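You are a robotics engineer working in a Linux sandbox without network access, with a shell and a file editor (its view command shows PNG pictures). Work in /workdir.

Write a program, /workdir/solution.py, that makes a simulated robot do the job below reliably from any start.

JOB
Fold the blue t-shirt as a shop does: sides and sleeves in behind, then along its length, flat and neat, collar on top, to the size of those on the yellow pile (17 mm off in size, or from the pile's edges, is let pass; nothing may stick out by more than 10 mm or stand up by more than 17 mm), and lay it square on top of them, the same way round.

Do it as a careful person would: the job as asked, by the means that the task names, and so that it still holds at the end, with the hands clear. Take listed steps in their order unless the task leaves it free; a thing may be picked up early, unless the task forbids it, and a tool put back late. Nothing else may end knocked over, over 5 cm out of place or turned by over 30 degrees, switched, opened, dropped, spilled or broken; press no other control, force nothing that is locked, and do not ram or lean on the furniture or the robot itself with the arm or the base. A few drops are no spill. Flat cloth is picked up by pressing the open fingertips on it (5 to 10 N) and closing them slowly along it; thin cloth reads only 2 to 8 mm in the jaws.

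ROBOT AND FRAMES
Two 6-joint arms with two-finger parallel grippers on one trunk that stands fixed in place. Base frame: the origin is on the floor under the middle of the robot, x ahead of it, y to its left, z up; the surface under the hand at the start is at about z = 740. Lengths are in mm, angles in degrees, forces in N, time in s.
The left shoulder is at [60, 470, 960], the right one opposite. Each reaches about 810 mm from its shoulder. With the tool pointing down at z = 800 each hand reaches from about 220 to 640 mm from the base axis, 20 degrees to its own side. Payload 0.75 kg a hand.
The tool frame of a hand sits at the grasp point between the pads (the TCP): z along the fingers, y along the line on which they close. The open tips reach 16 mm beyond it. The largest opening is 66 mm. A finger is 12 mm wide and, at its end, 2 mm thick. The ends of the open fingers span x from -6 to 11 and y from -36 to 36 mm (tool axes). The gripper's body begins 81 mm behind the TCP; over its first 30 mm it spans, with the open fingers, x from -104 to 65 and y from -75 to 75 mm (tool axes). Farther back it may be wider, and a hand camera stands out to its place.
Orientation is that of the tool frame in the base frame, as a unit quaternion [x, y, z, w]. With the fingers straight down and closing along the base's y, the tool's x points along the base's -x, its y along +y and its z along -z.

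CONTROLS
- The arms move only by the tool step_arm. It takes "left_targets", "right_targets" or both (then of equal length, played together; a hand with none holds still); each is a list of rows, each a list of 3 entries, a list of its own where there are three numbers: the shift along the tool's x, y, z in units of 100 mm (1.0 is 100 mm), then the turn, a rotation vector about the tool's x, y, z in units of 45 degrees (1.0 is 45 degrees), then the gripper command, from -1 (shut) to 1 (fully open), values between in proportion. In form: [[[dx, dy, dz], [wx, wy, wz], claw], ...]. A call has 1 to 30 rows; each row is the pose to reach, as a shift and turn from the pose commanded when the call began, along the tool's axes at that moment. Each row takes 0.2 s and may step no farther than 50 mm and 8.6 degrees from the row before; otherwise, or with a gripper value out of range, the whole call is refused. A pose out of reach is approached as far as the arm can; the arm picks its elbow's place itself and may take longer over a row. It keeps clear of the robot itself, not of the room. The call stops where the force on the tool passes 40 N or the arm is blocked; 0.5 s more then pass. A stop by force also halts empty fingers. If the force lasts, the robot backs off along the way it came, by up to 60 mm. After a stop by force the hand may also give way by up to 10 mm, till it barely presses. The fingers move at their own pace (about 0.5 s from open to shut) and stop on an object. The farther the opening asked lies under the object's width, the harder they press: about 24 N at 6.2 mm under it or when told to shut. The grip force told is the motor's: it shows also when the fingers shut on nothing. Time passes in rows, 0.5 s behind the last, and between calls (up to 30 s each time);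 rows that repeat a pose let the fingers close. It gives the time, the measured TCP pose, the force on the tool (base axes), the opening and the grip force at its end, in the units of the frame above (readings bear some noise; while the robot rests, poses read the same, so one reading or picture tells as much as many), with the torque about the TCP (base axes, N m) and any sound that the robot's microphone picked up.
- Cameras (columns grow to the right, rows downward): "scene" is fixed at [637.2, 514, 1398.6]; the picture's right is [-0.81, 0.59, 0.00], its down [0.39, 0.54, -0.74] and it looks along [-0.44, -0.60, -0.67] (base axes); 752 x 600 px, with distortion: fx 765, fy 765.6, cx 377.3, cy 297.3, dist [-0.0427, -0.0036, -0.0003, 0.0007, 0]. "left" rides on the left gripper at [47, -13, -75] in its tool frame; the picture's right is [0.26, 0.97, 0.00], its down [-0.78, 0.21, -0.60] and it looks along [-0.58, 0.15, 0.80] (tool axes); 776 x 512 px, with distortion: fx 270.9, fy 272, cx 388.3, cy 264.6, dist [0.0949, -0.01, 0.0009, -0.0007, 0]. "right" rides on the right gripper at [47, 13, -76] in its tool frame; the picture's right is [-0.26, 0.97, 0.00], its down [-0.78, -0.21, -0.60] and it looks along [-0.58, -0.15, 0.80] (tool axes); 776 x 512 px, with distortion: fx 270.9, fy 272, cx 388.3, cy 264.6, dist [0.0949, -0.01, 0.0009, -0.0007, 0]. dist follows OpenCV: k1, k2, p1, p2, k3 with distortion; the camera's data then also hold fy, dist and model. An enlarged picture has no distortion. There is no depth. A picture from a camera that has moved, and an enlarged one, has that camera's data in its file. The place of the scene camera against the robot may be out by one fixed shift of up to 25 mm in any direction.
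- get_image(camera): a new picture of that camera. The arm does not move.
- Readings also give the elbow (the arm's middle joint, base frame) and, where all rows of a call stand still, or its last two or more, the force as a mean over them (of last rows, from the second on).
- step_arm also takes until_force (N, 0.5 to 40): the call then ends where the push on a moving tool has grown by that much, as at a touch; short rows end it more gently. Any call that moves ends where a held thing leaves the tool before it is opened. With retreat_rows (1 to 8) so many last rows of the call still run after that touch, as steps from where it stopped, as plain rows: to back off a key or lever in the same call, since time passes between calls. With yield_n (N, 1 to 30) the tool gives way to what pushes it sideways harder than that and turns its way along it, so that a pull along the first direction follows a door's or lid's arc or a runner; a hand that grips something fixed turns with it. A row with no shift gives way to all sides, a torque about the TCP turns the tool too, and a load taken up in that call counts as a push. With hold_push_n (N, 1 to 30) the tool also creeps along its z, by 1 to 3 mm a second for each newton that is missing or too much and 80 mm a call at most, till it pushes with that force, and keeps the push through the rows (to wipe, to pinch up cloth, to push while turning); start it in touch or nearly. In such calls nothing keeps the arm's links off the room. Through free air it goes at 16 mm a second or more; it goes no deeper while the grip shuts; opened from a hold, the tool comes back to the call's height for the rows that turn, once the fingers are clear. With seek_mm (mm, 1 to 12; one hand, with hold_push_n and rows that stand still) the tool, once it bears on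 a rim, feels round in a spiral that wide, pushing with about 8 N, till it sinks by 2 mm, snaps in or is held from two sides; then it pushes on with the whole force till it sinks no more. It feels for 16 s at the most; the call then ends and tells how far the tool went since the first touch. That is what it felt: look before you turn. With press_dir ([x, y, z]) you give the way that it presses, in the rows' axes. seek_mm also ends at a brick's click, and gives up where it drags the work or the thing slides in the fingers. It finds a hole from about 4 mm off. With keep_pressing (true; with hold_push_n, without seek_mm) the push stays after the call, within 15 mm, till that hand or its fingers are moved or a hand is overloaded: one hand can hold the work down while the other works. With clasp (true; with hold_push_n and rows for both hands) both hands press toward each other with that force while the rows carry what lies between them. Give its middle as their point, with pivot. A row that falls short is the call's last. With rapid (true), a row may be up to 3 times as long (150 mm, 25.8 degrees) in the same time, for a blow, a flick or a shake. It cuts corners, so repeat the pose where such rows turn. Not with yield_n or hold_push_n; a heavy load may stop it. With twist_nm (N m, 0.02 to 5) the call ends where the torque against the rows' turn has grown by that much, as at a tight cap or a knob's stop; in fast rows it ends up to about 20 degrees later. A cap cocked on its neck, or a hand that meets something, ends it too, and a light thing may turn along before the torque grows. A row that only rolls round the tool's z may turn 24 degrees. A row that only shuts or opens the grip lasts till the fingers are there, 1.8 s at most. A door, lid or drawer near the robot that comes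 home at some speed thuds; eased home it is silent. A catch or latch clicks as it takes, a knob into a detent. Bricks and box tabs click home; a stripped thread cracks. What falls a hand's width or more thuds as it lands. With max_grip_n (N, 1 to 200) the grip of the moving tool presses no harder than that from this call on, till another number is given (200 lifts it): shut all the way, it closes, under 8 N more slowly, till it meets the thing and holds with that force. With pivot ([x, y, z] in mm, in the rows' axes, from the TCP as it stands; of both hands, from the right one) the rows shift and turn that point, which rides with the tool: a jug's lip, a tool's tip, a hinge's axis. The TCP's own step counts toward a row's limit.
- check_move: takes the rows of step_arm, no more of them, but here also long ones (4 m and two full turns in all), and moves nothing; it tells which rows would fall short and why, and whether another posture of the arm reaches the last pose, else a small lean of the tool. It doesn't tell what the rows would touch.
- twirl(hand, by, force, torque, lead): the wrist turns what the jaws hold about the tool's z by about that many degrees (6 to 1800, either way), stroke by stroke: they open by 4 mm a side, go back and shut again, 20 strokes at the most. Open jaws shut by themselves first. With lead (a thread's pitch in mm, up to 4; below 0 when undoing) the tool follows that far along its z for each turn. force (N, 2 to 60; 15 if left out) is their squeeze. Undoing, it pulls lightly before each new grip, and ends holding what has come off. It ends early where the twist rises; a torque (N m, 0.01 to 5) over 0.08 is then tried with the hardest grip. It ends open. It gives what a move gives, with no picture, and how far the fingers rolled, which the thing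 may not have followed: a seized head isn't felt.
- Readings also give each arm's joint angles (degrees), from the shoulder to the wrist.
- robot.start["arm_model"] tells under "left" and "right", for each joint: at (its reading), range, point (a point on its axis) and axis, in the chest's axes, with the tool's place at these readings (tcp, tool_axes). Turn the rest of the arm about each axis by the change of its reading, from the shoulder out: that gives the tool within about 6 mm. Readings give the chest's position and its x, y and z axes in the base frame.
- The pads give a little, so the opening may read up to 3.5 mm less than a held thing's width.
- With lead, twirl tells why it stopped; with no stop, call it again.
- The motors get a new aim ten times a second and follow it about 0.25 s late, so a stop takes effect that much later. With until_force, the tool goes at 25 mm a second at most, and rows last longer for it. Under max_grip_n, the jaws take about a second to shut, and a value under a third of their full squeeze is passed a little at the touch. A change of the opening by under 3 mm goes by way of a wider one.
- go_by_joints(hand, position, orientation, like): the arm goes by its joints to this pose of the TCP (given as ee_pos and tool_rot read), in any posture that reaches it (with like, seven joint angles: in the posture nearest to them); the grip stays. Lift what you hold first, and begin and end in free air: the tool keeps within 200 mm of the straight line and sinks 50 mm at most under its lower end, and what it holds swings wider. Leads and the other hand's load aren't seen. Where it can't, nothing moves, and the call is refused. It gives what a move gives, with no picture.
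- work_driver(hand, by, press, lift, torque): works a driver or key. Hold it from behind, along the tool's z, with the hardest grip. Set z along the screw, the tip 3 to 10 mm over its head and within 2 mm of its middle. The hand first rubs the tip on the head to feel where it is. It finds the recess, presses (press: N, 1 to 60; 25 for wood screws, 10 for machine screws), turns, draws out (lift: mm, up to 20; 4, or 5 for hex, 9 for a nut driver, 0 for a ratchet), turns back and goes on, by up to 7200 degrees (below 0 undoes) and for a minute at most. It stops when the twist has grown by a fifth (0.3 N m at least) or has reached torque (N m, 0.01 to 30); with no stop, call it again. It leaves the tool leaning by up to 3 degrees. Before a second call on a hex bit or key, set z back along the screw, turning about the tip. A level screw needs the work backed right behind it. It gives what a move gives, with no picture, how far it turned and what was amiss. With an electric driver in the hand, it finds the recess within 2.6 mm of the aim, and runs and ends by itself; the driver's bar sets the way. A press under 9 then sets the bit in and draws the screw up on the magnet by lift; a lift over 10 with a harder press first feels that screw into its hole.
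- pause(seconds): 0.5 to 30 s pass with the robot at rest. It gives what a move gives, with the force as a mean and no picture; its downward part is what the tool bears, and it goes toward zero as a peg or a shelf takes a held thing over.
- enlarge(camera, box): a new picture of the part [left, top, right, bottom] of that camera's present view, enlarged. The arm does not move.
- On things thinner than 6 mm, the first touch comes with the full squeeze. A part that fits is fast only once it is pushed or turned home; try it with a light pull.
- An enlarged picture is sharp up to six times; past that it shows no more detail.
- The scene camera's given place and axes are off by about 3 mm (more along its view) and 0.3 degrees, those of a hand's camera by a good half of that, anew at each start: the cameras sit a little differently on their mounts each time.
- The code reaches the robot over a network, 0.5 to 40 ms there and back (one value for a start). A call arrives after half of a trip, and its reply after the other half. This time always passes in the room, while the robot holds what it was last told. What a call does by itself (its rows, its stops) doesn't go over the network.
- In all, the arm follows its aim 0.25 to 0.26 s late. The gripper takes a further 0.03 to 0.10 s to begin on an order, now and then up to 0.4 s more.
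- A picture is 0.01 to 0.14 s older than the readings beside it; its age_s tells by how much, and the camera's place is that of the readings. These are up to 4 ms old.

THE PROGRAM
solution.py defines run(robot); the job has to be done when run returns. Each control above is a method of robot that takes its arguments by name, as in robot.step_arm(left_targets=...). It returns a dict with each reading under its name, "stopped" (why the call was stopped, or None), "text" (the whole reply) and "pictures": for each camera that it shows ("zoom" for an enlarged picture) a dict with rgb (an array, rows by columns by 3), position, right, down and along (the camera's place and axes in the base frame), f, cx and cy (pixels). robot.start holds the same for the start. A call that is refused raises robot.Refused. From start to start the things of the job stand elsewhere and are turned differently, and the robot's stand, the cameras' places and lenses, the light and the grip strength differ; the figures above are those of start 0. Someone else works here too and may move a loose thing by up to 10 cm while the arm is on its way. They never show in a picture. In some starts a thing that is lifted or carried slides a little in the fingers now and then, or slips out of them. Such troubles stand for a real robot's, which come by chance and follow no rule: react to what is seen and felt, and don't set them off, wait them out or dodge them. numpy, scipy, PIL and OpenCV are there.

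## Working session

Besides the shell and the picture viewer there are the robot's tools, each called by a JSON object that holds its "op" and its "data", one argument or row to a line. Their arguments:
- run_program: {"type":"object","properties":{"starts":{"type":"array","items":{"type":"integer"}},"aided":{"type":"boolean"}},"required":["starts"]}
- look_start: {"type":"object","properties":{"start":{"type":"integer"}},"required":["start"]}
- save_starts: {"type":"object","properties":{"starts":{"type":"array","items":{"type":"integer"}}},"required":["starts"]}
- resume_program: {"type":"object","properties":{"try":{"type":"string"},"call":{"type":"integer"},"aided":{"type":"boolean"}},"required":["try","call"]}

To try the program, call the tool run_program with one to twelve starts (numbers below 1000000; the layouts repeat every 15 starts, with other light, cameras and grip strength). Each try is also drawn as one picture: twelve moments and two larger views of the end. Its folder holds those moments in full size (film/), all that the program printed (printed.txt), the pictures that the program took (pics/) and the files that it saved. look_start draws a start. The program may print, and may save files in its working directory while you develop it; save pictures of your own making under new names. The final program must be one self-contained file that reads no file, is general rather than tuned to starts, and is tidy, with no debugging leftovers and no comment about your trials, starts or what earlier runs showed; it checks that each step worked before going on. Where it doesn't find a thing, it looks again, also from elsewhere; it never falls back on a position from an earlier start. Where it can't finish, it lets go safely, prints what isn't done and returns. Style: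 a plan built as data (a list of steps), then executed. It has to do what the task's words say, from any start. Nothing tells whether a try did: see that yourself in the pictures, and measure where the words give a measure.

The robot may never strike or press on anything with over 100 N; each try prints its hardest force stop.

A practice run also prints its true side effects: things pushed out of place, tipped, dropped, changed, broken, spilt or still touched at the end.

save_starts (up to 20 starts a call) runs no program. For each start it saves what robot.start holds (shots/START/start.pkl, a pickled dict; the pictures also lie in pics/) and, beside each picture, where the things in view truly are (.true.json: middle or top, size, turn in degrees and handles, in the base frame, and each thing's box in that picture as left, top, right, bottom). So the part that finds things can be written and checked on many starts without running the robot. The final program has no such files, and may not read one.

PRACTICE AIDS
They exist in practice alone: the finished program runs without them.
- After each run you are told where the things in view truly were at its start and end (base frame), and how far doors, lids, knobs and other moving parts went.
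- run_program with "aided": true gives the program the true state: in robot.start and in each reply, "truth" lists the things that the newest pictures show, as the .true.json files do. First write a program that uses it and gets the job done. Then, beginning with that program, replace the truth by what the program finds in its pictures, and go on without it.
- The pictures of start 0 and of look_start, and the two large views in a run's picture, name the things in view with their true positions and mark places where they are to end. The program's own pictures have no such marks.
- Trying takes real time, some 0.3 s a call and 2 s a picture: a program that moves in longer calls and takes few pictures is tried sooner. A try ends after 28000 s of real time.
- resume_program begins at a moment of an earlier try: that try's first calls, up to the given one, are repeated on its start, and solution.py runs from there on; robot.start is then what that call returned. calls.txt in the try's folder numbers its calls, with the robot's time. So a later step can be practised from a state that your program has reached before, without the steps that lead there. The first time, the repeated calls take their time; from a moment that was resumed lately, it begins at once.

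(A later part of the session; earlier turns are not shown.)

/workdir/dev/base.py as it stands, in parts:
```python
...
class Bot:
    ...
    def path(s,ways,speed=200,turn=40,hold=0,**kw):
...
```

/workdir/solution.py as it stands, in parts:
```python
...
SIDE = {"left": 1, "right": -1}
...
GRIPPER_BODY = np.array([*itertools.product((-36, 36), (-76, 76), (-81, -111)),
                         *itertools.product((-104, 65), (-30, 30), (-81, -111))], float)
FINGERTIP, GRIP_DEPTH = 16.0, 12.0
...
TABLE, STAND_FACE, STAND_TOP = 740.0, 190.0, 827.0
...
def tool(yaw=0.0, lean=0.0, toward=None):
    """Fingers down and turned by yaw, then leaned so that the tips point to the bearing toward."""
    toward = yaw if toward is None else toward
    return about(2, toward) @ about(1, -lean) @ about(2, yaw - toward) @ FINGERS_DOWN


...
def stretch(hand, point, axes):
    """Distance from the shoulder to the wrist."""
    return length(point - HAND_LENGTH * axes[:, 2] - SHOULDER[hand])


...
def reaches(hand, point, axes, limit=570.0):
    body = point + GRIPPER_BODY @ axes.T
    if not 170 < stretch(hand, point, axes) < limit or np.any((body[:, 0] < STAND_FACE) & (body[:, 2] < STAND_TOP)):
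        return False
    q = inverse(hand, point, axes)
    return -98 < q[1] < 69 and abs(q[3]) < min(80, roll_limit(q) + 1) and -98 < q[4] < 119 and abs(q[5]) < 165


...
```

```bash
cd /workdir && cat src/e_steps.py
```

```text
# ---------------------------------------------------------------- steps

class Job:
    """What the steps hand on to one another."""

    def __init__(self, robot):
        self.arms = Arms(robot)
        self.pile = None
        self.pile_home = None
        self.shirt = None
        self.topped = False
        self.neat = False
        self.near_edge = self.left_edge = self.right_bound = None
        self.middle = 0.0
        self.line = 0.0
        self.ahead = 0
        self.front_up = False
        self.holder = None
        self.held_by_tip = False
        self.span = None


def calibrate(job):
    arms, views = job.arms, {hand: [] for hand in HANDS}
    for x, y, z, yaw, lean in ((330, 300, 1100, 0, 0), (420, 340, 1130, 65, 45), (400, 300, 1000, 20, 15),
                               (330, 260, 970, -65, 15), (330, 280, 1100, -95, 30)):
        arms.swing({hand: (mirrored(hand, x, y, z), tool(SIDE[hand] * yaw, lean)) for hand in HANDS}, jaws=OPEN)
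        for hand in HANDS:
            views[hand].append(arms.look(hand))
    for hand in HANDS:
        arms.set_zero(hand, joint_zeros(views[hand]))
    job.pile = pile_outline(views["left"]) or pile_outline(overlook(arms, 100))
    if job.pile is None:
        raise Setback("the yellow pile is not in sight")
    job.right_bound = right_bound(views["left"] + views["right"], job.pile.points[:, 1].min() - 80)
    job.near_edge, job.left_edge = table_edges(views["left"] + views["right"], job.pile)
    log('zero', arms.zero, 'bound', job.right_bound, job.near_edge, job.left_edge, job.pile.centre)  #dbg


def make_room(job):
    """Slide the pile to the left if it stands where the shirt is to be folded, and choose the line for that."""
    pile = find_pile(job)
    job.pile_home = job.pile_home or tuple(pile.centre)
    if pile.centre[0] > 490:
        move_pile(job, 0, 400, 30)
        pile = job.pile
    shift = min(180 - pile.points[:, 1].min(), job.left_edge - 58 - pile.centre[1])
    if shift > 20:
        move_pile(job, 1, pile.centre[1] + shift, 18)
    left = job.pile.points[:, 1].min()
    job.middle = np.clip(max((job.right_bound + left) / 2, left - 260), -120, 60)
    job.line = np.clip(min(left - 180, max(job.right_bound + 240, -5)), -22, 10)
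    log('lane', job.middle, job.line)  #dbg


def lift(job, hand):
    """Raise one hand with its cloth towards the middle of the lane."""
    arms = job.arms
    above = at((arms.place(hand)[:2] + (440, job.middle / 2)) / 2, 1080)
    arms.trace([arms.shifted({hand: 70 * UP}), {hand: (above, leaned(hand, above, tool(bearing(hand, above)), 30))}])


def put_down(job):
    hand, arms = job.holder, job.arms
    lift(job, hand)
    arms.trace([{hand: carrying(hand, at((430, job.middle), 860), tool(bearing(hand, (430, job.middle))))}])
    let_go(arms, [hand], OPEN)


def nearer_hand(spot):
    return "left" if spot[1] > -20 else "right"


def holds_to_try(job):
    """Hands and grips to pick the shirt up by: a corner if it lies spread out, else its middle."""
    if job.topped:
        hand, spot, heights = "left", job.pile.centre, [TABLE + PILE_HEIGHT + 8]
    else:
        mask = shirt_map(overlook(job.arms, job.middle), TABLE + 12)
        tip = sharpest_tip(GRID[mask], job.right_bound)
        if tip is not None:
            yield nearer_hand(tip), tip_grip(nearer_hand(tip), GRID[mask], tip, job.near_edge + 28), True
        depth = ndimage.distance_transform_edt(mask)
        inner = GRID[depth > 0.6 * depth.max()]
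        spot = inner[np.linalg.norm(inner - (400, 0), axis=1).argmin()]
        hand, heights = nearer_hand(spot), [TABLE + 25, TABLE]
    for z in heights:
        yield hand, (at(spot, z), pinch_axes(hand, at(spot, z)), 50), False


def take_hold(job, hand, grip, by_tip):
    job.arms.swing({OTHER[hand]: rest_pose(OTHER[hand])})
    if not pinch(job.arms, {hand: grip}, press=grip[0][2] != TABLE + 25):
        let_go(job.arms, [hand], OPEN)
        return False
    lift(job, hand)
    job.holder, job.held_by_tip, job.topped, job.neat = hand, by_tip, False, False
    return True


def pick_up(job):
    if not any(take_hold(job, *hold) for hold in holds_to_try(job)):
        raise Setback("the fingers did not get the cloth")


def take_diagonal(job):
    """From tip to lowest tip, until the hands hold a hem corner and the opposite sleeve."""
    arms, misses = job.arms, 0
    for _ in range(8):
        hang(arms, job.holder)
        span = grab_lowest(arms, job.holder, *GRABS[misses % len(GRABS)])
        log('span', span)  #dbg
        misses = 0 if span else misses + 1
        if span is None:
            continue
        points = {hand: np.array([470, job.middle / 2 + SIDE[hand] * max(span - 50, 240) / 2, 1230]) for hand in HANDS}
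        arms.swing({hand: (point, leaned(hand, point, tool(bearing(hand, point)), 40)) for hand, point in points.items()})
        check_hold(arms)
        if job.held_by_tip and span > 420:
            job.span = span
            return
        arms.shift({job.holder: 20 * UP}, 40, jaws=OPEN)
        job.holder, job.held_by_tip = OTHER[job.holder], True
    put_down(job)
    raise Setback("the shirt does not hang out to its full length")


def lay_by_diagonal(job):
    """Draw the shirt out on the table, so that its loose sleeve lies far out."""
    arms, lane = job.arms, np.clip(job.pile.centre[1] - 375, -120, job.middle)

    def station(x, z):
        return abreast(x, lane, z, job.span - 20, (-50, 50) if x > 450 else (-70, 70), 15 if x > 450 else 0)

    arms.trace([station(520, 1140)], rest=3)
    arms.trace([station(515, 1080), station(400, 920), station(325, 850), station(268, 800)], 160)
    check_hold(arms)
    let_go(arms, HANDS)


def take_sleeves(job):
    """Pinch both sleeves: the loose one points to the side of the hem corner, the other lies near by on the other side.

    A broad, even outline was held by both sleeves; a narrow one by three corners, with the fourth as its far tip.
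    """
    arms = job.arms
    points = GRID[shirt_map(overlook(arms, job.middle))]
    far = points[points[:, 0] > points[:, 0].min() + 130]
    reach = {hand: np.max((far - far.mean(0)) @ heading(28 * SIDE[hand])) if len(far) else 0 for hand in HANDS}
    hem_side = max(HANDS, key=reach.get)
    even = reach[hem_side] < reach[OTHER[hem_side]] + 15
    tips = {hand: outermost(points, heading((28 if hand == hem_side and not even else 125) * SIDE[hand])) for hand in HANDS}
    peek(arms, 'diag'); log('sleeves', hem_side, reach, tips)  #dbg
    if reach[hem_side] < (110 if even else 85):
        tip = outermost(points, heading(0))
        if take_hold(job, nearer_hand(tip), tip_grip(nearer_hand(tip), points, tip, job.near_edge + 28), True):
            return take_diagonal
        raise Setback("the loose sleeve is not drawn out")
    if not pinch(arms, {hand: tip_grip(hand, points, tip, job.near_edge + 28) for hand, tip in tips.items()}):
        let_go(arms, HANDS)
        return take_sleeves
    arms.shift({hand: 80 * UP for hand in HANDS})


def lay_by_sleeves(job):
    """Spread the hem out near the robot."""
    arms = job.arms

    def station(x, z, spacing=400):
        return abreast(x, job.middle, z, spacing, (-50, 50) if x > 440 else (-70, 70), 15 if x > 440 else 0)

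    arms.trace([station(360, 1120), station(240, 1150)], rest=4)
    peek(arms, 'sleeves')  #dbg
    check_hold(arms)
    arms.trace([station(335, 1075), station(455, 985), station(555, 905, 380)], 160)
    check_hold(arms)
    let_go(arms, HANDS)
    job.ahead = 0


def take_hem(job):
    """Pinch both hem corners, and note which face lies up."""
    arms = job.arms
    views = overlook(arms, job.middle)
    mask = shirt_map(views)
    along = GRID[mask] @ heading(job.ahead)
    points = GRID[mask][along < along.min() + (70 if job.ahead else 110)]
    corners = {hand: outermost(points, heading(job.ahead + 140 * SIDE[hand])) for hand in HANDS}
    across = corners["left"] - corners["right"]
    ahead = angle_of(across) - 90
    peek(arms, 'spread'); log('hem', corners, length(across), ahead, 'print', print_area(views, mask))  #dbg
    if not 265 < length(across) < 340 or abs(wrap(ahead - job.ahead)) > 30:
        raise Setback("the hem does not lie spread out")
    job.front_up = job.ahead != 0 or print_area(views, mask) > 150
    inside = {hand: 16 * heading(ahead) - 13 * heading(ahead + 90 * SIDE[hand]) for hand in HANDS}
    refine = closer_tip({hand: ahead + 135 * SIDE[hand] for hand in HANDS}, inside, job.near_edge + 20)
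    spots = {hand: at(np.maximum(corners[hand] + inside[hand], (job.near_edge + 20, -np.inf)), TABLE) for hand in HANDS}
    if not pinch(arms, {hand: (spots[hand], pinch_axes(hand, spots[hand], ahead, 0.3), 30) for hand in HANDS}, refine):
        let_go(arms, HANDS)
        return take_hem
    log('widths', [arms.reading[h + '_width'] for h in HANDS])  #dbg
    job.span = length(fingertips(arms, "left") - fingertips(arms, "right"))
    arms.shift({hand: 70 * UP for hand in HANDS})


def turn_over(job):
    """If the back lay up, lay the shirt down sideways with its front up, so that the hands can change corners."""
    if job.front_up:
        return None
    arms, far = job.arms, max(job.right_bound + 60, -160)

    def station(x, y, z, turn=90):
        return abreast(x, y, z, job.span + 5, (-85, 85 - turn / 4), turn=turn)

    arms.trace([station(380, job.middle, 1020, 10), station(430, far / 2, 1235, 50), station(420, far, 1225)], rest=4)
    check_hold(arms)
    arms.trace([station(420, far + 10, 1150), station(418, far, 1000), station(415, -110, 925), station(412, -35, 850),
                station(410, 25, 805), station(408, 68, 788)], 150)
    check_hold(arms)
    let_go(arms, HANDS)
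    job.ahead = -90
    return take_hem


def lay_flat(job):
    """Let the collar touch down far away and draw the shirt flat towards the robot, front up."""
    arms, yaws = job.arms, (85 if job.ahead else -85, 85)
    on = np.clip(job.near_edge - 222, 0, 35)

    def station(x, z, turn=0):
        return abreast(x + on, job.line, z, job.span + 10, yaws, turn=turn)

    arms.trace([station(380, 1020, job.ahead / 2), station(480, 1240), station(630, 1230)], rest=4)
    peek(arms, 'hang')  #dbg
    arms.trace([station(x, z) for x, z in ((625, 1147), (546, 1112), (406, 997), (284, 877), (224, 786))], 140)
    check_hold(arms)
    let_go(arms, HANDS)
    job.ahead = 0


def survey(job):
    """Look at the shirt as it lies with its hem towards the robot; gives the area of its print."""
    views = overlook(job.arms, job.line)
    mask = shirt_map(views)
    job.shirt = Outline(mask, 0)
    shirt = job.shirt; peek(job.arms, 'flat'); S = [a for a in range(30, 390, 50) if a + 25 < shirt.size[0]]; log('flat', shirt.near, shirt.size, 'collar', shirt.collar(shirt.middle(40, 80)), print_area(views, mask), 'left', [round(shirt.edge('left', a, a + 20)) for a in S], 'right', [round(shirt.edge('right', a, a + 20)) for a in S])  #dbg
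    return print_area(views, mask)


def too_short(job):
    """Whether the shirt is rucked up; where the table begins far out, some of the hem hangs over its edge."""
    return job.shirt.size[0] + max(0, job.near_edge - 222) < 410


def check_flat(job):
    printed, shirt = survey(job), job.shirt
    if printed < 300 or too_short(job) or not 285 < shirt.width(40, 80) < 345:
        return take_hem


def turn_under(arms, grips, outward, drag):
    """Lift the cloth by a line so that the flap outside it hangs, and lay it down again with the flap beneath.

    grips: {hand: (spot on the line, tool axes, how far to lift it, how far to carry it inward)}.
    """
    pinch_both(arms, {hand: (spot, axes, 34) for hand, (spot, axes, _, _) in grips.items()})
    taut = {hand: 3 * heading(angle_of(grips[hand][0] - grips[OTHER[hand]][0])) for hand in HANDS}

    def station(inward, up, shift=np.zeros(3)):
        return {hand: carrying(hand, spot + shift + at(taut[hand] - inward * way * heading(outward), up * height), axes, 582)
                for hand, (spot, axes, height, way) in grips.items()}

    arms.trace([station(0.1, 0.4), station(0.5, 0.83), station(1, 1)], 120, rest=2)
    peek(arms, 'up')  #dbg
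    arms.trace([station(0.9, 0.8), station(0.48, 0.55), station(0.18, 0.34)], 100)
    arms.trace([arms.trued(station(0, 0, at(drag, 14)))], 70)
    let_go(arms, HANDS)


def tuck_side(job, hand, hem, shoulder):
    """Turn one side under along the line between two places across the shirt, at its hem and at its shoulder."""
    shirt, near = job.shirt, OTHER[hand]
    far_spot = at(shirt.point(shirt.ends(shoulder)[1] - 16, shoulder), TABLE)
    near_spot = at(shirt.point(max(shirt.ends(hem)[0] + 24, job.near_edge + 12 - shirt.near), hem), TABLE)
    ahead = angle_of(far_spot - near_spot)
    forward_reach, side_reach = np.abs(far_spot - SHOULDER[hand])[:2]
    room = np.sqrt(max(768 ** 2 - forward_reach ** 2, side_reach ** 2)) - side_reach
    flap = np.clip(abs(shirt.edge(hand, 30, 90) - hem), 60, 80)
    grips = {hand: (far_spot, pinch_axes(hand, far_spot, ahead + 90, 0.4), 150, min(138, room)),
             near: (near_spot, near_axes(near, near_spot, ahead), flap + 42, flap + 55)}
    log('tuck', far_spot, near_spot, flap)  #dbg
    turn_under(job.arms, grips, 90 * SIDE[hand], (np.clip(job.near_edge + 22 - near_spot[0], 0, 15), 4 * SIDE[hand]))
    job.arms.swing({hand: rest_pose(hand)})
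    job.arms.swing({near: rest_pose(near)})


def tuck_right(job):
    shirt = job.shirt
    middle = shirt.edge("left", 40, 80) - max(shirt.width(40, 80), 305) / 2
    tuck_side(job, "right", middle - HEM_WIDTH / 2 - 2, shirt.collar(middle) - SHOULDER_WIDTH / 2 + 8)


def check_right(job):
    survey(job)
    shirt = job.shirt
    log('bulge', shirt.bulge("right"))  #dbg
    if too_short(job) or shirt.width(40, 80) < 195:
        raise Setback("the shirt has got out of shape")
    if shirt.width(40, 80) > 275 or shirt.bulge("right") > 22:
        return tuck_right


def tuck_left(job):
    shirt = job.shirt
    tuck_side(job, "left", shirt.edge("right", 30, 130) + HEM_WIDTH + 2,
              shirt.edge("right", *shirt.shoulders()) + SHOULDER_WIDTH - 4)


def check_strip(job):
    survey(job)
    strip = job.shirt
    log('bulge', strip.bulge("left"), strip.bulge("right"))  #dbg
    if too_short(job) or strip.width(40, 80) < 135:
        raise Setback("the shirt has got out of shape")
    if strip.width(30, 90) > 192 or strip.width(*strip.shoulders()) > 178 or strip.bulge("left") > 22:
        return tuck_left


def find_pile(job):
    """Measure the pile; where the shirt hides a part of it, its last known place holds."""
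    pile = pile_outline(view_pile(job.arms, job.pile.centre), job.topped)
    log('pile', pile and (pile.centre, pile.ahead, pile.size)); peek(job.arms, 'pile')  #dbg
    if pile and (job.topped or np.abs(pile.size - PACKET).max() < 22):
        job.pile = pile
    return job.pile


def move_pile(job, axis, goal, slack):
    """Slide the pile along x (0) or y (1) to a goal."""
    for _ in range(3):
        shift = (goal - job.pile.centre[axis]) * np.eye(2)[axis]
        if length(shift) < slack:
            return
        push_pile(job.arms, job.pile.centre, shift)
        job.pile.centre = job.pile.centre + shift
        find_pile(job)


def draw_pile_near(job):
    """Slide the pile up to the strip, so near to the robot that the right hand reaches past its far edge."""
    strip = job.shirt
    job.arms.swing({"right": rest_pose("right")})
    pile = find_pile(job)
    beside = strip.points[strip.points[:, 0] < 520, 1].max() + PACKET[1] / 2 + 14
    beside = beside if pile.centre[1] > beside + 15 else pile.centre[1]
    near = np.clip(farthest("right", beside - 55, 778) - PACKET[0] / 2 - 32, 352, 400)
    if pile.centre[0] > near + 8:
        move_pile(job, 0, near - 8, 16)
    move_pile(job, 1, beside, 15)


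def lay_on_pile(job):
    """Raise the strip where the fold is to be, take it behind the pile and draw it over the far edge."""
    arms, pile, strip = job.arms, job.pile, job.shirt
    strip.straighten((40, 80), (300, 360))
    along = strip.size[0] - 223
    seen = GRID[shirt_map(view_pile(arms, strip.point(along, strip.middle(40, 360))), TABLE + 10)] @ strip.axes.T
    across = seen[np.abs(seen[:, 0] - strip.near - along) < 40, 1]
    if len(across) < 1000:
        raise Setback("the shirt has been moved")
    line, half = across.mean(), strip.width(along - 20, along + 20) / 2 - 37
    # The ends widen as they hang; hands that lean inward draw them together again.
    lean = np.clip(46 + 0.7 * (strip.width(*strip.shoulders()) - 154), 40, 60)
    log('line', line, strip.middle(along - 40, along + 40))  #dbg
    pinch_both(arms, {hand: (at(strip.point(along, line + SIDE[hand] * half), TABLE),
                             sideways(hand, strip.ahead, 80, 28 - 4 * SIDE[hand]), 58) for hand in HANDS})
    log('half', half, strip.ahead, lean)  #dbg

    def station(middle, ahead, height):
        middle = np.minimum(middle, (farthest("right", middle[1] - half, 788), np.inf))
        spots = {hand: at(middle + SIDE[hand] * (half + 5) * heading(ahead + 90), TABLE + height) for hand in HANDS}
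        yaws = {hand: max(70, SIDE[hand] * (ahead - bearing(hand, spots[hand]))) for hand in HANDS}
        return {hand: carrying(hand, spots[hand], sideways(hand, ahead, yaws[hand], lean - SIDE[hand]), 590) for hand in HANDS}

    def over(beyond, height):
        return arms.trued(station(far_edge + beyond * pile.axes[0], pile.ahead, height))

    start, far_edge = strip.point(along, line), pile.centre + PACKET[0] / 2 * pile.axes[0]
    on = max(110, far_edge[0] + 62 - start[0])
    arms.trace([station(start + part * on * strip.axes[0], strip.ahead, height)
                for part, height in ((0.2, 65), (0.6, 140), (0.95, 205), (1, 250))], 100)
    check_hold(arms)
    halfway = np.array([far_edge[0] + 55, (start[1] + far_edge[1]) / 2])
    arms.trace([arms.trued(station(halfway, pile.ahead, 250)), over(34, 250)], 100, rest=1)
    check_hold(arms)
    arms.trace([over(18, 200), over(-20, 172), over(-60, 155), over(-120, 122), over(-160, 95)], 100)
    arms.trace([over(-185, 72), over(-196, 62)], 70)
    peek(arms, 'laid'); log('widths', [arms.reading[h + '_width'] for h in HANDS])  #dbg
    arms.shift({hand: UP for hand in HANDS}, jaws=15, ease=False)
    arms.shift({hand: at(-34 * pile.axes[0], 0) for hand in HANDS}, 40, jaws=40, ease=False)
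    arms.shift({hand: at(-10 * pile.axes[0], 85) for hand in HANDS})
    job.topped = True
    arms.swing({'right': rest_pose('right')})


def check_packet(job):
    """Compare the folded shirt's edges with the pile's."""
    pile = job.pile
    views = view_pile(job.arms, pile.centre)
    packet = Outline(shirt_map(views, TABLE + PILE_HEIGHT + 14), pile.ahead)
    bare = (from_above(views, View.yellow, TABLE + PILE_HEIGHT) > 0.5) & (np.linalg.norm(GRID - pile.centre, axis=-1) < 220)
    local = packet.local - pile.axes @ pile.centre
    beyond = np.r_[np.percentile(local, 99.9, axis=0), -np.percentile(local, 0.1, axis=0)] - np.tile(PACKET / 2, 2)
    log('done', packet.centre - pile.centre, packet.size, 'far,left,near,right', beyond, 'widths', [round(packet.width(a, a + 10)) for a in range(15, int(packet.size[0]) - 15, 40)]); peek(job.arms, 'done')  #dbg
    job.neat = (-17 <= beyond.min() and beyond.max() <= 11 and np.abs(packet.size - PACKET).max() <= 16
                and max(map(packet.bulge, HANDS)) <= 10 and bare.sum() * CELL ** 2 < 5000)
    log('neat', job.neat, bare.sum() * 4, *map(packet.bulge, HANDS))  #dbg
    if 'FORCE' in globals(): return FORCE(job)  #dbg
    if not job.neat and job.arms.reading["time"] < MOST_SECONDS - 500:
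        raise Setback("the folded shirt does not match the pile")


def put_pile_back(job):
    for axis, slack in ((1, 16), (0, 24)):
        move_pile(job, axis, job.pile_home[axis], slack)
    if length(job.pile.centre - job.pile_home) > 40:
        raise Setback("the pile does not slide back to its place")
```

```bash
cd /workdir && cat src/d_skills.py src/f_plan.py
```

```text
# ---------------------------------------------------------------- skills

def mirrored(hand, x, y, z):
    return np.array([x, SIDE[hand] * y, z], float)


def rest_pose(hand):
    return mirrored(hand, 330, 300, 1100), tool()


def overlook(arms, lane):
    """Pictures of the table round the lane from both hands."""
    views = []
    for x, lean in ((385, 10), (290, 0)):
        points = {hand: mirrored(hand, x, max(SIDE[hand] * lane + 170, 130), 1180) for hand in HANDS}
        arms.swing({hand: (point, leaned(hand, point, tool(-20 * SIDE[hand], lean))) for hand, point in points.items()},
                   jaws=OPEN)
        views += [arms.look(hand) for hand in HANDS]
    return views


def fingertips(arms, hand):
    point, axes = arms.pose(hand)
    return point + FINGERTIP * axes[:, 2]


def shut(arms, hands, rows=5):
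    """Close the jaws slowly; whether each hand has got cloth. A layer that pops out of them stops the move."""
    for parts in (np.linspace(1, 0, rows + 1)[1:], [0]):
        try:
            arms.play({hand: [(arms.planned[hand], arms.jaws[hand] * part) for part in parts] for hand in hands})
            break
        except Setback:
            continue
    return all(arms.holds(hand, 0.7) for hand in hands)


def pinch(arms, grips, refine=None, press=True):
    """Pinch flat cloth. grips: {hand: (spot for the fingertips, tool axes, opening)}.

    refine(hand, view, spot) gives a better spot from a close look.
    """
    spots = {hand: np.array(grip[0], float) for hand, grip in grips.items()}
    arms.swing({hand: (spot - FINGERTIP * axes[:, 2] + 75 * UP, axes) for hand, (spot, axes, _) in grips.items()},
               jaws=OPEN)
    arms.shift({hand: -35 * UP for hand in grips}, 120)
    if refine:
        spots = {hand: at(refine(hand, arms.look(hand), spot[:2]), spot[2]) for hand, spot in spots.items()}
    misses = {hand: spots[hand] + 40 * UP - fingertips(arms, hand) for hand in grips}
    arms.shift({hand: miss + 15 * UP for hand, miss in misses.items()}, jaws={h: g[2] for h, g in grips.items()})
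    arms.shift({hand: -51 * UP for hand in grips}, 120)
    for _ in range(9 if press else 0):
        loose = [hand for hand in grips if arms.lift_force(hand) < 8 or fingertips(arms, hand)[2] > spots[hand][2] + 20]
        if not loose:
            break
        arms.shift({hand: -4 * UP for hand in loose})
    log('pinch miss', {h: fingertips(arms, h) - spots[h] for h in grips})  #dbg
    return shut(arms, list(grips))


def let_go(arms, hands, opening=28):
    """Open a little and draw the fingers straight back, then up."""
    arms.shift({hand: 2 * UP for hand in hands}, 50, jaws=opening, ease=False)
    back = {hand: -35 * arms.aim(hand)[1][:, 2] for hand in hands}
    back = {hand: way if reaches(hand, arms.aim(hand)[0] + way, arms.aim(hand)[1], 605) else way / 4 + 25 * UP
            for hand, way in back.items()}
    arms.trace([arms.shifted(back), arms.shifted({hand: 2 * back[hand] + 40 * UP for hand in hands})], 150)


def pinch_both(arms, grips):
    if not pinch(arms, grips):
        let_go(arms, HANDS)
        raise Setback("the fingers did not get the cloth")
    log('widths', [arms.reading[h + '_width'] for h in HANDS])  #dbg


def tip_grip(hand, points, tip, nearest):
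    """A grip for pinch on a tip of an outline."""
    outward = angle_of(tip - points[np.linalg.norm(points - tip, axis=1) < 50].mean(0))
    spot = at(np.maximum(tip - 14 * heading(outward), (nearest, -np.inf)), TABLE)
    return spot, pinch_axes(hand, spot, outward, 1.5), 40


def check_hold(arms, hands=HANDS):
    if not all(arms.holds(hand) for hand in hands):
        raise Setback("the cloth slipped out of the fingers")


def abreast(x, y, z, spacing, yaws, least=0, turn=0):
    """Poses of both hands side by side with the given (left, right) yaws; turn swings the pair round."""
    points = {hand: at((x, y) + SIDE[hand] * spacing / 2 * heading(90 + turn), z) for hand in HANDS}
    return {hand: (points[hand], leaned(hand, points[hand], tool(yaw + turn), least)) for hand, yaw in zip(HANDS, yaws)}


def carrying(hand, grip, upright, limit=570):
    """The pose that holds pinched cloth at a point, leaned no more than needed."""
    axes = leaned(hand, grip - GRIP_DEPTH * upright[:, 2] / 2, upright, 0, limit)
    return grip - GRIP_DEPTH * axes[:, 2], axes


def level_pose(hand, point, lean=80):
    return point, tool(bearing(hand, point), lean)


def hang(arms, holder):
    """Hold the shirt up high by one hand, the other out of its way."""
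    free = OTHER[holder]
    arms.swing({holder: level_pose(holder, mirrored(holder, 420, 20, 1390), 86),
                free: level_pose(free, mirrored(free, 400, 290, 1020), 70)},
               jaws={holder: SHUT, free: OPEN}, rest=4)
    check_hold(arms, [holder])


def grab_lowest(arms, holder, swivel, depth):
    """Take the hanging shirt's lowest tip with the free hand; gives the length of cloth between the hands."""
    hand = OTHER[holder]

    def before(target, swivel):
        axes = tool(bearing(hand, target) + SIDE[hand] * swivel, 80)
        return target - 140 * axes[:, 2] - 10 * UP, axes

    arms.swing({hand: before(at(arms.place(holder), 925), 0)}, jaws=OPEN)
    for _ in range(3):
        top, front = arms.place(holder), arms.look(hand)
        points = hanging_cloth([front], top)
        tip = lowest(points[np.abs((points - top)[:, :2] @ heading(bearing(hand, top))) < 12])
        if tip[2] < 955 or top[2] < 1180:
            break
        arms.swing({holder: level_pose(holder, at(top, max(1170, top[2] + 915 - tip[2])))}, 150, rest=2)
    aside = at(top + mirrored(hand, 20, 265, 0), max(tip[2], 850) + 65)
    arms.swing({hand: (aside, tool(bearing(hand, aside) - 38 * SIDE[hand], 78))})
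    side = arms.look(hand)
    tip = lowest(hanging_cloth([front, side], top), 845)
    log('tip', tip)  #dbg
    arms.swing({hand: before(tip + 22 * UP, swivel)}, jaws=OPEN)
    tip = lowest(hanging_cloth([front, side, arms.look(hand)], top), 845)
    log('tip', tip)  #dbg
    axes = arms.aim(hand)[1]
    target = tip + 22 * UP + depth * axes[:, 2] + arms.aim(hand)[0] - arms.place(hand)
    arms.trace([{hand: (target - 70 * axes[:, 2], axes)}, {hand: (target, axes)}], 130)
    if shut(arms, [hand], 1):
        return length(arms.place(hand) - top)
    arms.shift({hand: -110 * axes[:, 2]}, jaws=OPEN)
    return None


def closer_tip(outward, inside, nearest, radius=36):
    """A refine for pinch: the spot that lies by the vector inside from the tip of the cloth that points outward."""
    def refine(hand, view, spot):
        direction = heading(outward[hand])
        span = np.arange(-radius, radius + 1.0)
        offsets = np.stack(np.meshgrid(span, span), -1).reshape(-1, 2)
        points = spot - inside[hand] + offsets[np.linalg.norm(offsets, axis=1) < radius]
        value, _ = view.sample(view.cloth(), np.column_stack([points, np.full(len(points), TABLE + 5)]))
        if (value > 0.5).sum() < 40:
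            return spot
        log('closer', hand, outermost(points[value > 0.5], direction) + inside[hand] - spot)  #dbg
        return np.maximum(outermost(points[value > 0.5], direction) + inside[hand], (nearest, -np.inf))
    return refine



def held(tips, axes):
    return tips - FINGERTIP * axes[:, 2], axes


def view_pile(arms, near):
    """Pictures of the pile from above its near corners."""
    views = []
    for aside in (-65, 40):
        point = np.array([np.clip(near[0] - 75, 290, 440), near[1] + aside, 1080])
        arms.swing({"left": (point, leaned("left", point, tool()))}, jaws=OPEN)
        views.append(arms.look("left"))
    return views


def pushing_pose(start, end, normal):
    """A hand, its tool axes and its opening for a push along the table from start to end."""
    choices = itertools.product(HANDS, range(-90, 91, 15), (30, 38, 46, 20, 10, 0, -10, -20, -30, -38))
    for hand, swivel, lean in sorted(choices, key=lambda choice: 2 * abs(choice[1]) + abs(choice[2] - 30) - min(choice[2], 0)):
        natural = bearing(hand, start)
        axes = tool(natural + wrap(normal + swivel - natural, 180), lean, normal + swivel)
        if all(reaches(hand, *held(at(point, TABLE + height), axes), 580) for point in (start, end) for height in (5, 60)):
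            return hand, axes, 12 if swivel else OPEN
    raise Setback("no hand can push the pile")


def push_pile(arms, centre, shift):
    """Slide the pile along x or y with the spread fingertips at its foot; it turns to lie square against both."""
    way = angle_of(shift)
    touch = centre - heading(way) * (PACKET / 2 + 8)
    start, end = touch - 24 * heading(way), touch + shift + 5 * heading(way) + (16 * (shift[0] < -1), 0)
    start[0] = max(start[0], STAND_FACE + 24)
    hand, axes, opening = pushing_pose(start, end, way)
    arms.swing({OTHER[hand]: rest_pose(OTHER[hand]), hand: carrying(hand, at(start, TABLE + 150), axes)}, jaws=opening)
    arms.trace([{hand: held(at(start, TABLE + 38), axes)}], 120)
    arms.shift({hand: at(start, TABLE + 13) - fingertips(arms, hand)}, 60)
    peek(arms, 'push')  #dbg
    arms.shift({hand: at(end - start, 0)}, 50)
    log('pushed', hand, axes[:, 2], opening, fingertips(arms, hand), end)  #dbg
    arms.trace([arms.shifted({hand: at(-18 * heading(way), 10)}),
                {hand: carrying(hand, at(end - 22 * heading(way), TABLE + 150), axes)}], 120)
    arms.swing({hand: rest_pose(hand)}, jaws=OPEN)

# ---------------------------------------------------------------- plan

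# What is to be done, the step that does it, and the step to go back to if it fails with empty hands.
PLAN = [
    ("find the joints' errors, the pile and the free part of the table", calibrate, calibrate),
    ("make room for folding", make_room, make_room),
    ("pick the shirt up", pick_up, make_room),
    ("hold it by a hem corner and the opposite sleeve", take_diagonal, make_room),
    ("lay the loose sleeve out", lay_by_diagonal, make_room),
    ("hold it by both sleeves", take_sleeves, make_room),
    ("spread the hem out", lay_by_sleeves, make_room),
    ("hold it by both hem corners", take_hem, make_room),
    ("turn its front up", turn_over, make_room),
    ("lay it flat", lay_flat, make_room),
    ("check that it lies flat", check_flat, make_room),
    ("fold the right side and sleeve in behind", tuck_right, check_flat),
    ("check the right side", check_right, make_room),
    ("fold the left side and sleeve in behind", tuck_left, check_right),
    ("check the width", check_strip, make_room),
    ("bring the pile within reach of both hands", draw_pile_near, check_strip),
    ("fold it along its length and lay it on the pile", lay_on_pile, check_strip),
    ("check that it lies square on the pile", check_packet, make_room),
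    ("slide the pile back to its place", put_pile_back, put_pile_back),
]
ACTIONS = [action for _, action, _ in PLAN]


def release(arms, hands):
    """Open the hands and take them to rest."""
    for hand in hands:
        arms.shift({hand: 0 * UP}, jaws=OPEN, rest=2)
        if arms.place(hand)[2] < 900:
            arms.trace([{hand: carrying(hand, at(arms.place(hand), 920), arms.aim(hand)[1])}])
    for hand in sorted(hands, key=lambda hand: -arms.place(hand)[0]):
        arms.swing({hand: rest_pose(hand)})


def recover(job, fallback):
    """After a setback: let go of the shirt, but for one hand, and give the step to go on with."""
    arms = job.arms
    holding = [hand for hand in HANDS if arms.holds(hand)][:1]
    release(arms, [hand for hand in HANDS if hand not in holding])
    if not holding:
        return fallback
    job.holder, job.held_by_tip = holding[0], False
    if job.pile.centre[1] > 235:
        lift(job, job.holder)
        return take_diagonal
    put_down(job)
    return make_room


def attempt(job, action):
    """Run one step and give the next, or None after the last."""
    index = ACTIONS.index(action)
    description, _, fallback = PLAN[index]
    try:
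        return action(job) or (ACTIONS + [None])[index + 1]
    except Setback as setback:
        print(f"Could not {description}: {setback}.")
        log('SETBACK', setback); peek(job.arms, 'setback')  #dbg
        job.setbacks = getattr(job, 'setbacks', 0) + 1  #dbg
        if job.setbacks > globals().get('SETBACKS', 0): raise SystemExit  #dbg
    for _ in range(MOST_TRIES):
        try:
            return recover(job, fallback)
        except Setback as setback:
            print(f"Could not get clear: {setback}.")
            log('SETBACK in recover', setback)  #dbg
    return fallback


def give_up(job):
    """Lay down what is held, restore the pile's place and park the hands."""
    holding = [hand for hand in HANDS if job.arms.holds(hand)]
    steps = [lambda: release(job.arms, holding[1:]), lambda: put_down(job)] if holding else []
    steps += [lambda: release(job.arms, HANDS)] + [lambda: put_pile_back(job)] * (job.pile_home is not None)
    job.holder = holding[0] if holding else None
    for step in steps:
        try:
            step()
        except Setback as setback:
            print(f"Could not tidy up: {setback}.")


def run(robot):
    job, action, tries = Job(robot), calibrate, collections.Counter()
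    if 'RESUME' in globals(): action = ACTIONS[RESUME(job, ACTIONS)]  #dbg
    for _ in range(MOST_STEPS):
        if action in (pick_up, take_diagonal):
            tries.clear()
        tries[action] += 1
        if tries[action] > MOST_TRIES:
            if action in (calibrate, make_room, put_pile_back):
                break
            action = make_room
        log('=====', action.__name__, 'call', robot._n, 't', job.arms.reading.get('time'))  #dbg
        pickle.dump(({k: (vars(v) if k in ('pile', 'shirt') and v else v) for k, v in vars(job).items() if k != 'arms'}, dict({k: getattr(job.arms, k) for k in ('zero', 'sent', 'planned', 'jaws')}, reading={k: v for k, v in job.arms.reading.items() if k != 'pictures'}), action.__name__), open('state_%d.pkl' % robot._n, 'wb'))  #dbg
        if action.__name__ in globals().get('STOP_AT', ()) or job.arms.reading.get('time', 0) > globals().get('T_MAX', {}).get(action.__name__, 1e9): return  #dbg
        action = attempt(job, action)
        if action is None or (action is pick_up and job.arms.reading["time"] > MOST_SECONDS):
            break
    log('===== end call', robot._n, 't', job.arms.reading.get('time'))  #dbg
    if action is not None:
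        give_up(job)
        print("Not done: " + "; ".join(description for description, _, _ in PLAN[ACTIONS.index(action):]) + ".")
    elif job.neat:
        print("The shirt lies folded on the pile.")
    else:
        print("Not done: the folded shirt lies on the pile, but does not match its edges.")
_run0 = run  #dbg
def run(robot):  #dbg
    try: _run0(robot)  #dbg
    except SystemExit: pass  #dbg
```

```bash
cd /workdir && cat > /tmp/t1.py <<'E'
import sys; sys.path.insert(0,'/workdir')
import os; os.chdir('/tmp')
from solution import *
import solution as S
def info(hand,tips,axes):
    p=tips-FINGERTIP*axes[:,2]; b=p+GRIPPER_BODY@axes.T
    m=b[b[:,0]<STAND_FACE]
    return round(stretch(hand,p,axes)), (m[:,2].min().round() if len(m) else None), b[b[:,2]<846][:,0].min().round() if (b[:,2]<846).any() else None
for hand,ys in (('left',(-80,-100,-115,-133,-150)),('right',(60,80,100,120))):
  for x in (222,230,240,250):
    for y in ys:
        tips=np.array([x,y,740.])
        out=[]
        for swivel, lean in itertools.product(range(0, 66, 5), (-12, -18)):
            axes = tool(SIDE[hand] * swivel, lean)
            if reaches(hand, tips - FINGERTIP * axes[:, 2], axes, 592):
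                out.append((swivel,lean,info(hand,tips,axes)))
        print(hand,x,y,out[:3])
E
python3 /tmp/t1.py; grep -h "^tuck" runs/116*/*/log.txt 2>/dev/null | head -20; ls | head -30
```

```text
left 222 -80 [(0, -12, (588, np.float64(848.0), np.float64(207.0))), (5, -12, (584, np.float64(848.0), np.float64(200.0))), (5, -18, (590, np.float64(852.0), np.float64(211.0)))]
left 222 -100 [(20, -12, (591, np.float64(842.0), np.float64(182.0))), (20, -18, (592, np.float64(852.0), np.float64(192.0))), (25, -12, (587, np.float64(842.0), np.float64(176.0)))]
left 222 -115 [(35, -18, (588, np.float64(843.0), np.float64(175.0))), (40, -12, (590, np.float64(842.0), np.float64(162.0))), (40, -18, (583, np.float64(843.0), np.float64(170.0)))]
left 222 -133 [(50, -18, (589, np.float64(843.0), np.float64(161.0))), (55, -18, (584, np.float64(843.0), np.float64(157.0))), (65, -12, (591, np.float64(827.0), np.float64(147.0)))]
left 222 -150 []
left 230 -80 [(0, -12, (591, np.float64(848.0), np.float64(215.0))), (5, -12, (587, np.float64(848.0), np.float64(208.0))), (10, -12, (583, np.float64(848.0), np.float64(202.0)))]
left 230 -100 [(25, -12, (590, np.float64(842.0), np.float64(184.0))), (25, -18, (589, np.float64(852.0), np.float64(194.0))), (30, -12, (586, np.float64(842.0), np.float64(179.0)))]
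left 230 -115 [(35, -18, (591, np.float64(843.0), np.float64(183.0))), (40, -18, (586, np.float64(843.0), np.float64(178.0))), (45, -12, (589, np.float64(842.0), np.float64(166.0)))]
left 230 -133 [(50, -18, (592, np.float64(843.0), np.float64(169.0))), (55, -18, (587, np.float64(843.0), np.float64(165.0))), (60, -18, (582, np.float64(843.0), np.float64(162.0)))]
left 230 -150 []
left 240 -80 [(5, -12, (591, None, np.float64(218.0))), (10, -12, (587, None, np.float64(212.0))), (10, -18, (592, None, np.float64(223.0)))]
left 240 -100 [(30, -12, (590, np.float64(842.0), np.float64(189.0))), (30, -18, (587, None, np.float64(198.0))), (35, -12, (586, np.float64(842.0), np.float64(184.0)))]
left 240 -115 [(40, -18, (590, np.float64(843.0), np.float64(188.0))), (45, -18, (584, np.float64(843.0), np.float64(183.0))), (50, -12, (589, np.float64(842.0), np.float64(172.0)))]
left 240 -133 [(55, -18, (590, np.float64(843.0), np.float64(175.0))), (60, -18, (586, np.float64(843.0), np.float64(172.0))), (65, -18, (581, np.float64(843.0), np.float64(169.0)))]
left 240 -150 []
left 250 -80 [(10, -12, (591, None, np.float64(222.0))), (15, -12, (587, None, np.float64(216.0))), (15, -18, (591, None, np.float64(226.0)))]
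left 250 -100 [(30, -18, (591, None, np.float64(208.0))), (35, -12, (590, None, np.float64(194.0))), (35, -18, (586, None, np.float64(203.0)))]
left 250 -115 [(45, -18, (588, None, np.float64(193.0))), (50, -18, (583, np.float64(843.0), np.float64(189.0))), (55, -12, (589, np.float64(842.0), np.float64(179.0)))]
left 250 -133 [(60, -18, (589, np.float64(843.0), np.float64(182.0))), (65, -18, (585, np.float64(843.0), np.float64(179.0)))]
left 250 -150 []
right 222 60 [(0, -12, (569, np.float64(848.0), np.float64(207.0))), (0, -18, (577, None, np.float64(218.0))), (5, -12, (565, np.float64(848.0), np.float64(200.0)))]
right 222 80 [(0, -12, (588, np.float64(848.0), np.float64(207.0))), (5, -12, (584, np.float64(848.0), np.float64(200.0))), (5, -18, (590, np.float64(852.0), np.float64(211.0)))]
right 222 100 [(20, -12, (591, np.float64(842.0), np.float64(182.0))), (20, -18, (592, np.float64(852.0), np.float64(192.0))), (25, -12, (587, np.float64(842.0), np.float64(176.0)))]
right 222 120 [(40, -18, (587, np.float64(843.0), np.float64(170.0))), (45, -12, (591, np.float64(842.0), np.float64(158.0))), (45, -18, (582, np.float64(843.0), np.float64(165.0)))]
right 230 60 [(0, -12, (572, np.float64(848.0), np.float64(215.0))), (0, -18, (581, None, np.float64(226.0))), (5, -12, (568, np.float64(848.0), np.float64(208.0)))]
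right 230 80 [(0, -12, (591, np.float64(848.0), np.float64(215.0))), (5, -12, (587, np.float64(848.0), np.float64(208.0))), (10, -12, (583, np.float64(848.0), np.float64(202.0)))]
right 230 100 [(25, -12, (590, np.float64(842.0), np.float64(184.0))), (25, -18, (589, np.float64(852.0), np.float64(194.0))), (30, -12, (586, np.float64(842.0), np.float64(179.0)))]
right 230 120 [(40, -18, (590, np.float64(843.0), np.float64(178.0))), (45, -18, (585, np.float64(843.0), np.float64(173.0))), (50, -12, (590, np.float64(842.0), np.float64(162.0)))]
right 240 60 [(0, -12, (576, None, np.float64(225.0))), (0, -18, (585, None, np.float64(236.0))), (5, -12, (572, None, np.float64(218.0)))]
right 240 80 [(5, -12, (591, None, np.float64(218.0))), (10, -12, (587, None, np.float64(212.0))), (10, -18, (592, None, np.float64(223.0)))]
right 240 100 [(30, -12, (590, np.float64(842.0), np.float64(189.0))), (30, -18, (587, None, np.float64(198.0))), (35, -12, (586, np.float64(842.0), np.float64(184.0)))]
right 240 120 [(45, -18, (589, np.float64(843.0), np.float64(183.0))), (50, -18, (583, np.float64(843.0), np.float64(179.0))), (55, -12, (590, np.float64(842.0), np.float64(169.0)))]
right 250 60 [(0, -12, (580, None, np.float64(235.0))), (0, -18, (589, None, np.float64(246.0))), (5, -12, (576, None, np.float64(228.0)))]
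right 250 80 [(10, -12, (591, None, np.float64(222.0))), (15, -12, (587, None, np.float64(216.0))), (15, -18, (591, None, np.float64(226.0)))]
right 250 100 [(30, -18, (591, None, np.float64(208.0))), (35, -12, (590, None, np.float64(194.0))), (35, -18, (586, None, np.float64(203.0)))]
right 250 120 [(50, -18, (587, np.float64(843.0), np.float64(189.0))), (55, -18, (582, np.float64(843.0), np.float64(185.0))), (60, -12, (591, np.float64(842.0), np.float64(177.0)))]
build.py
dev
log.txt
old
pics
runs
shots
solution.py
src
start0
view
```

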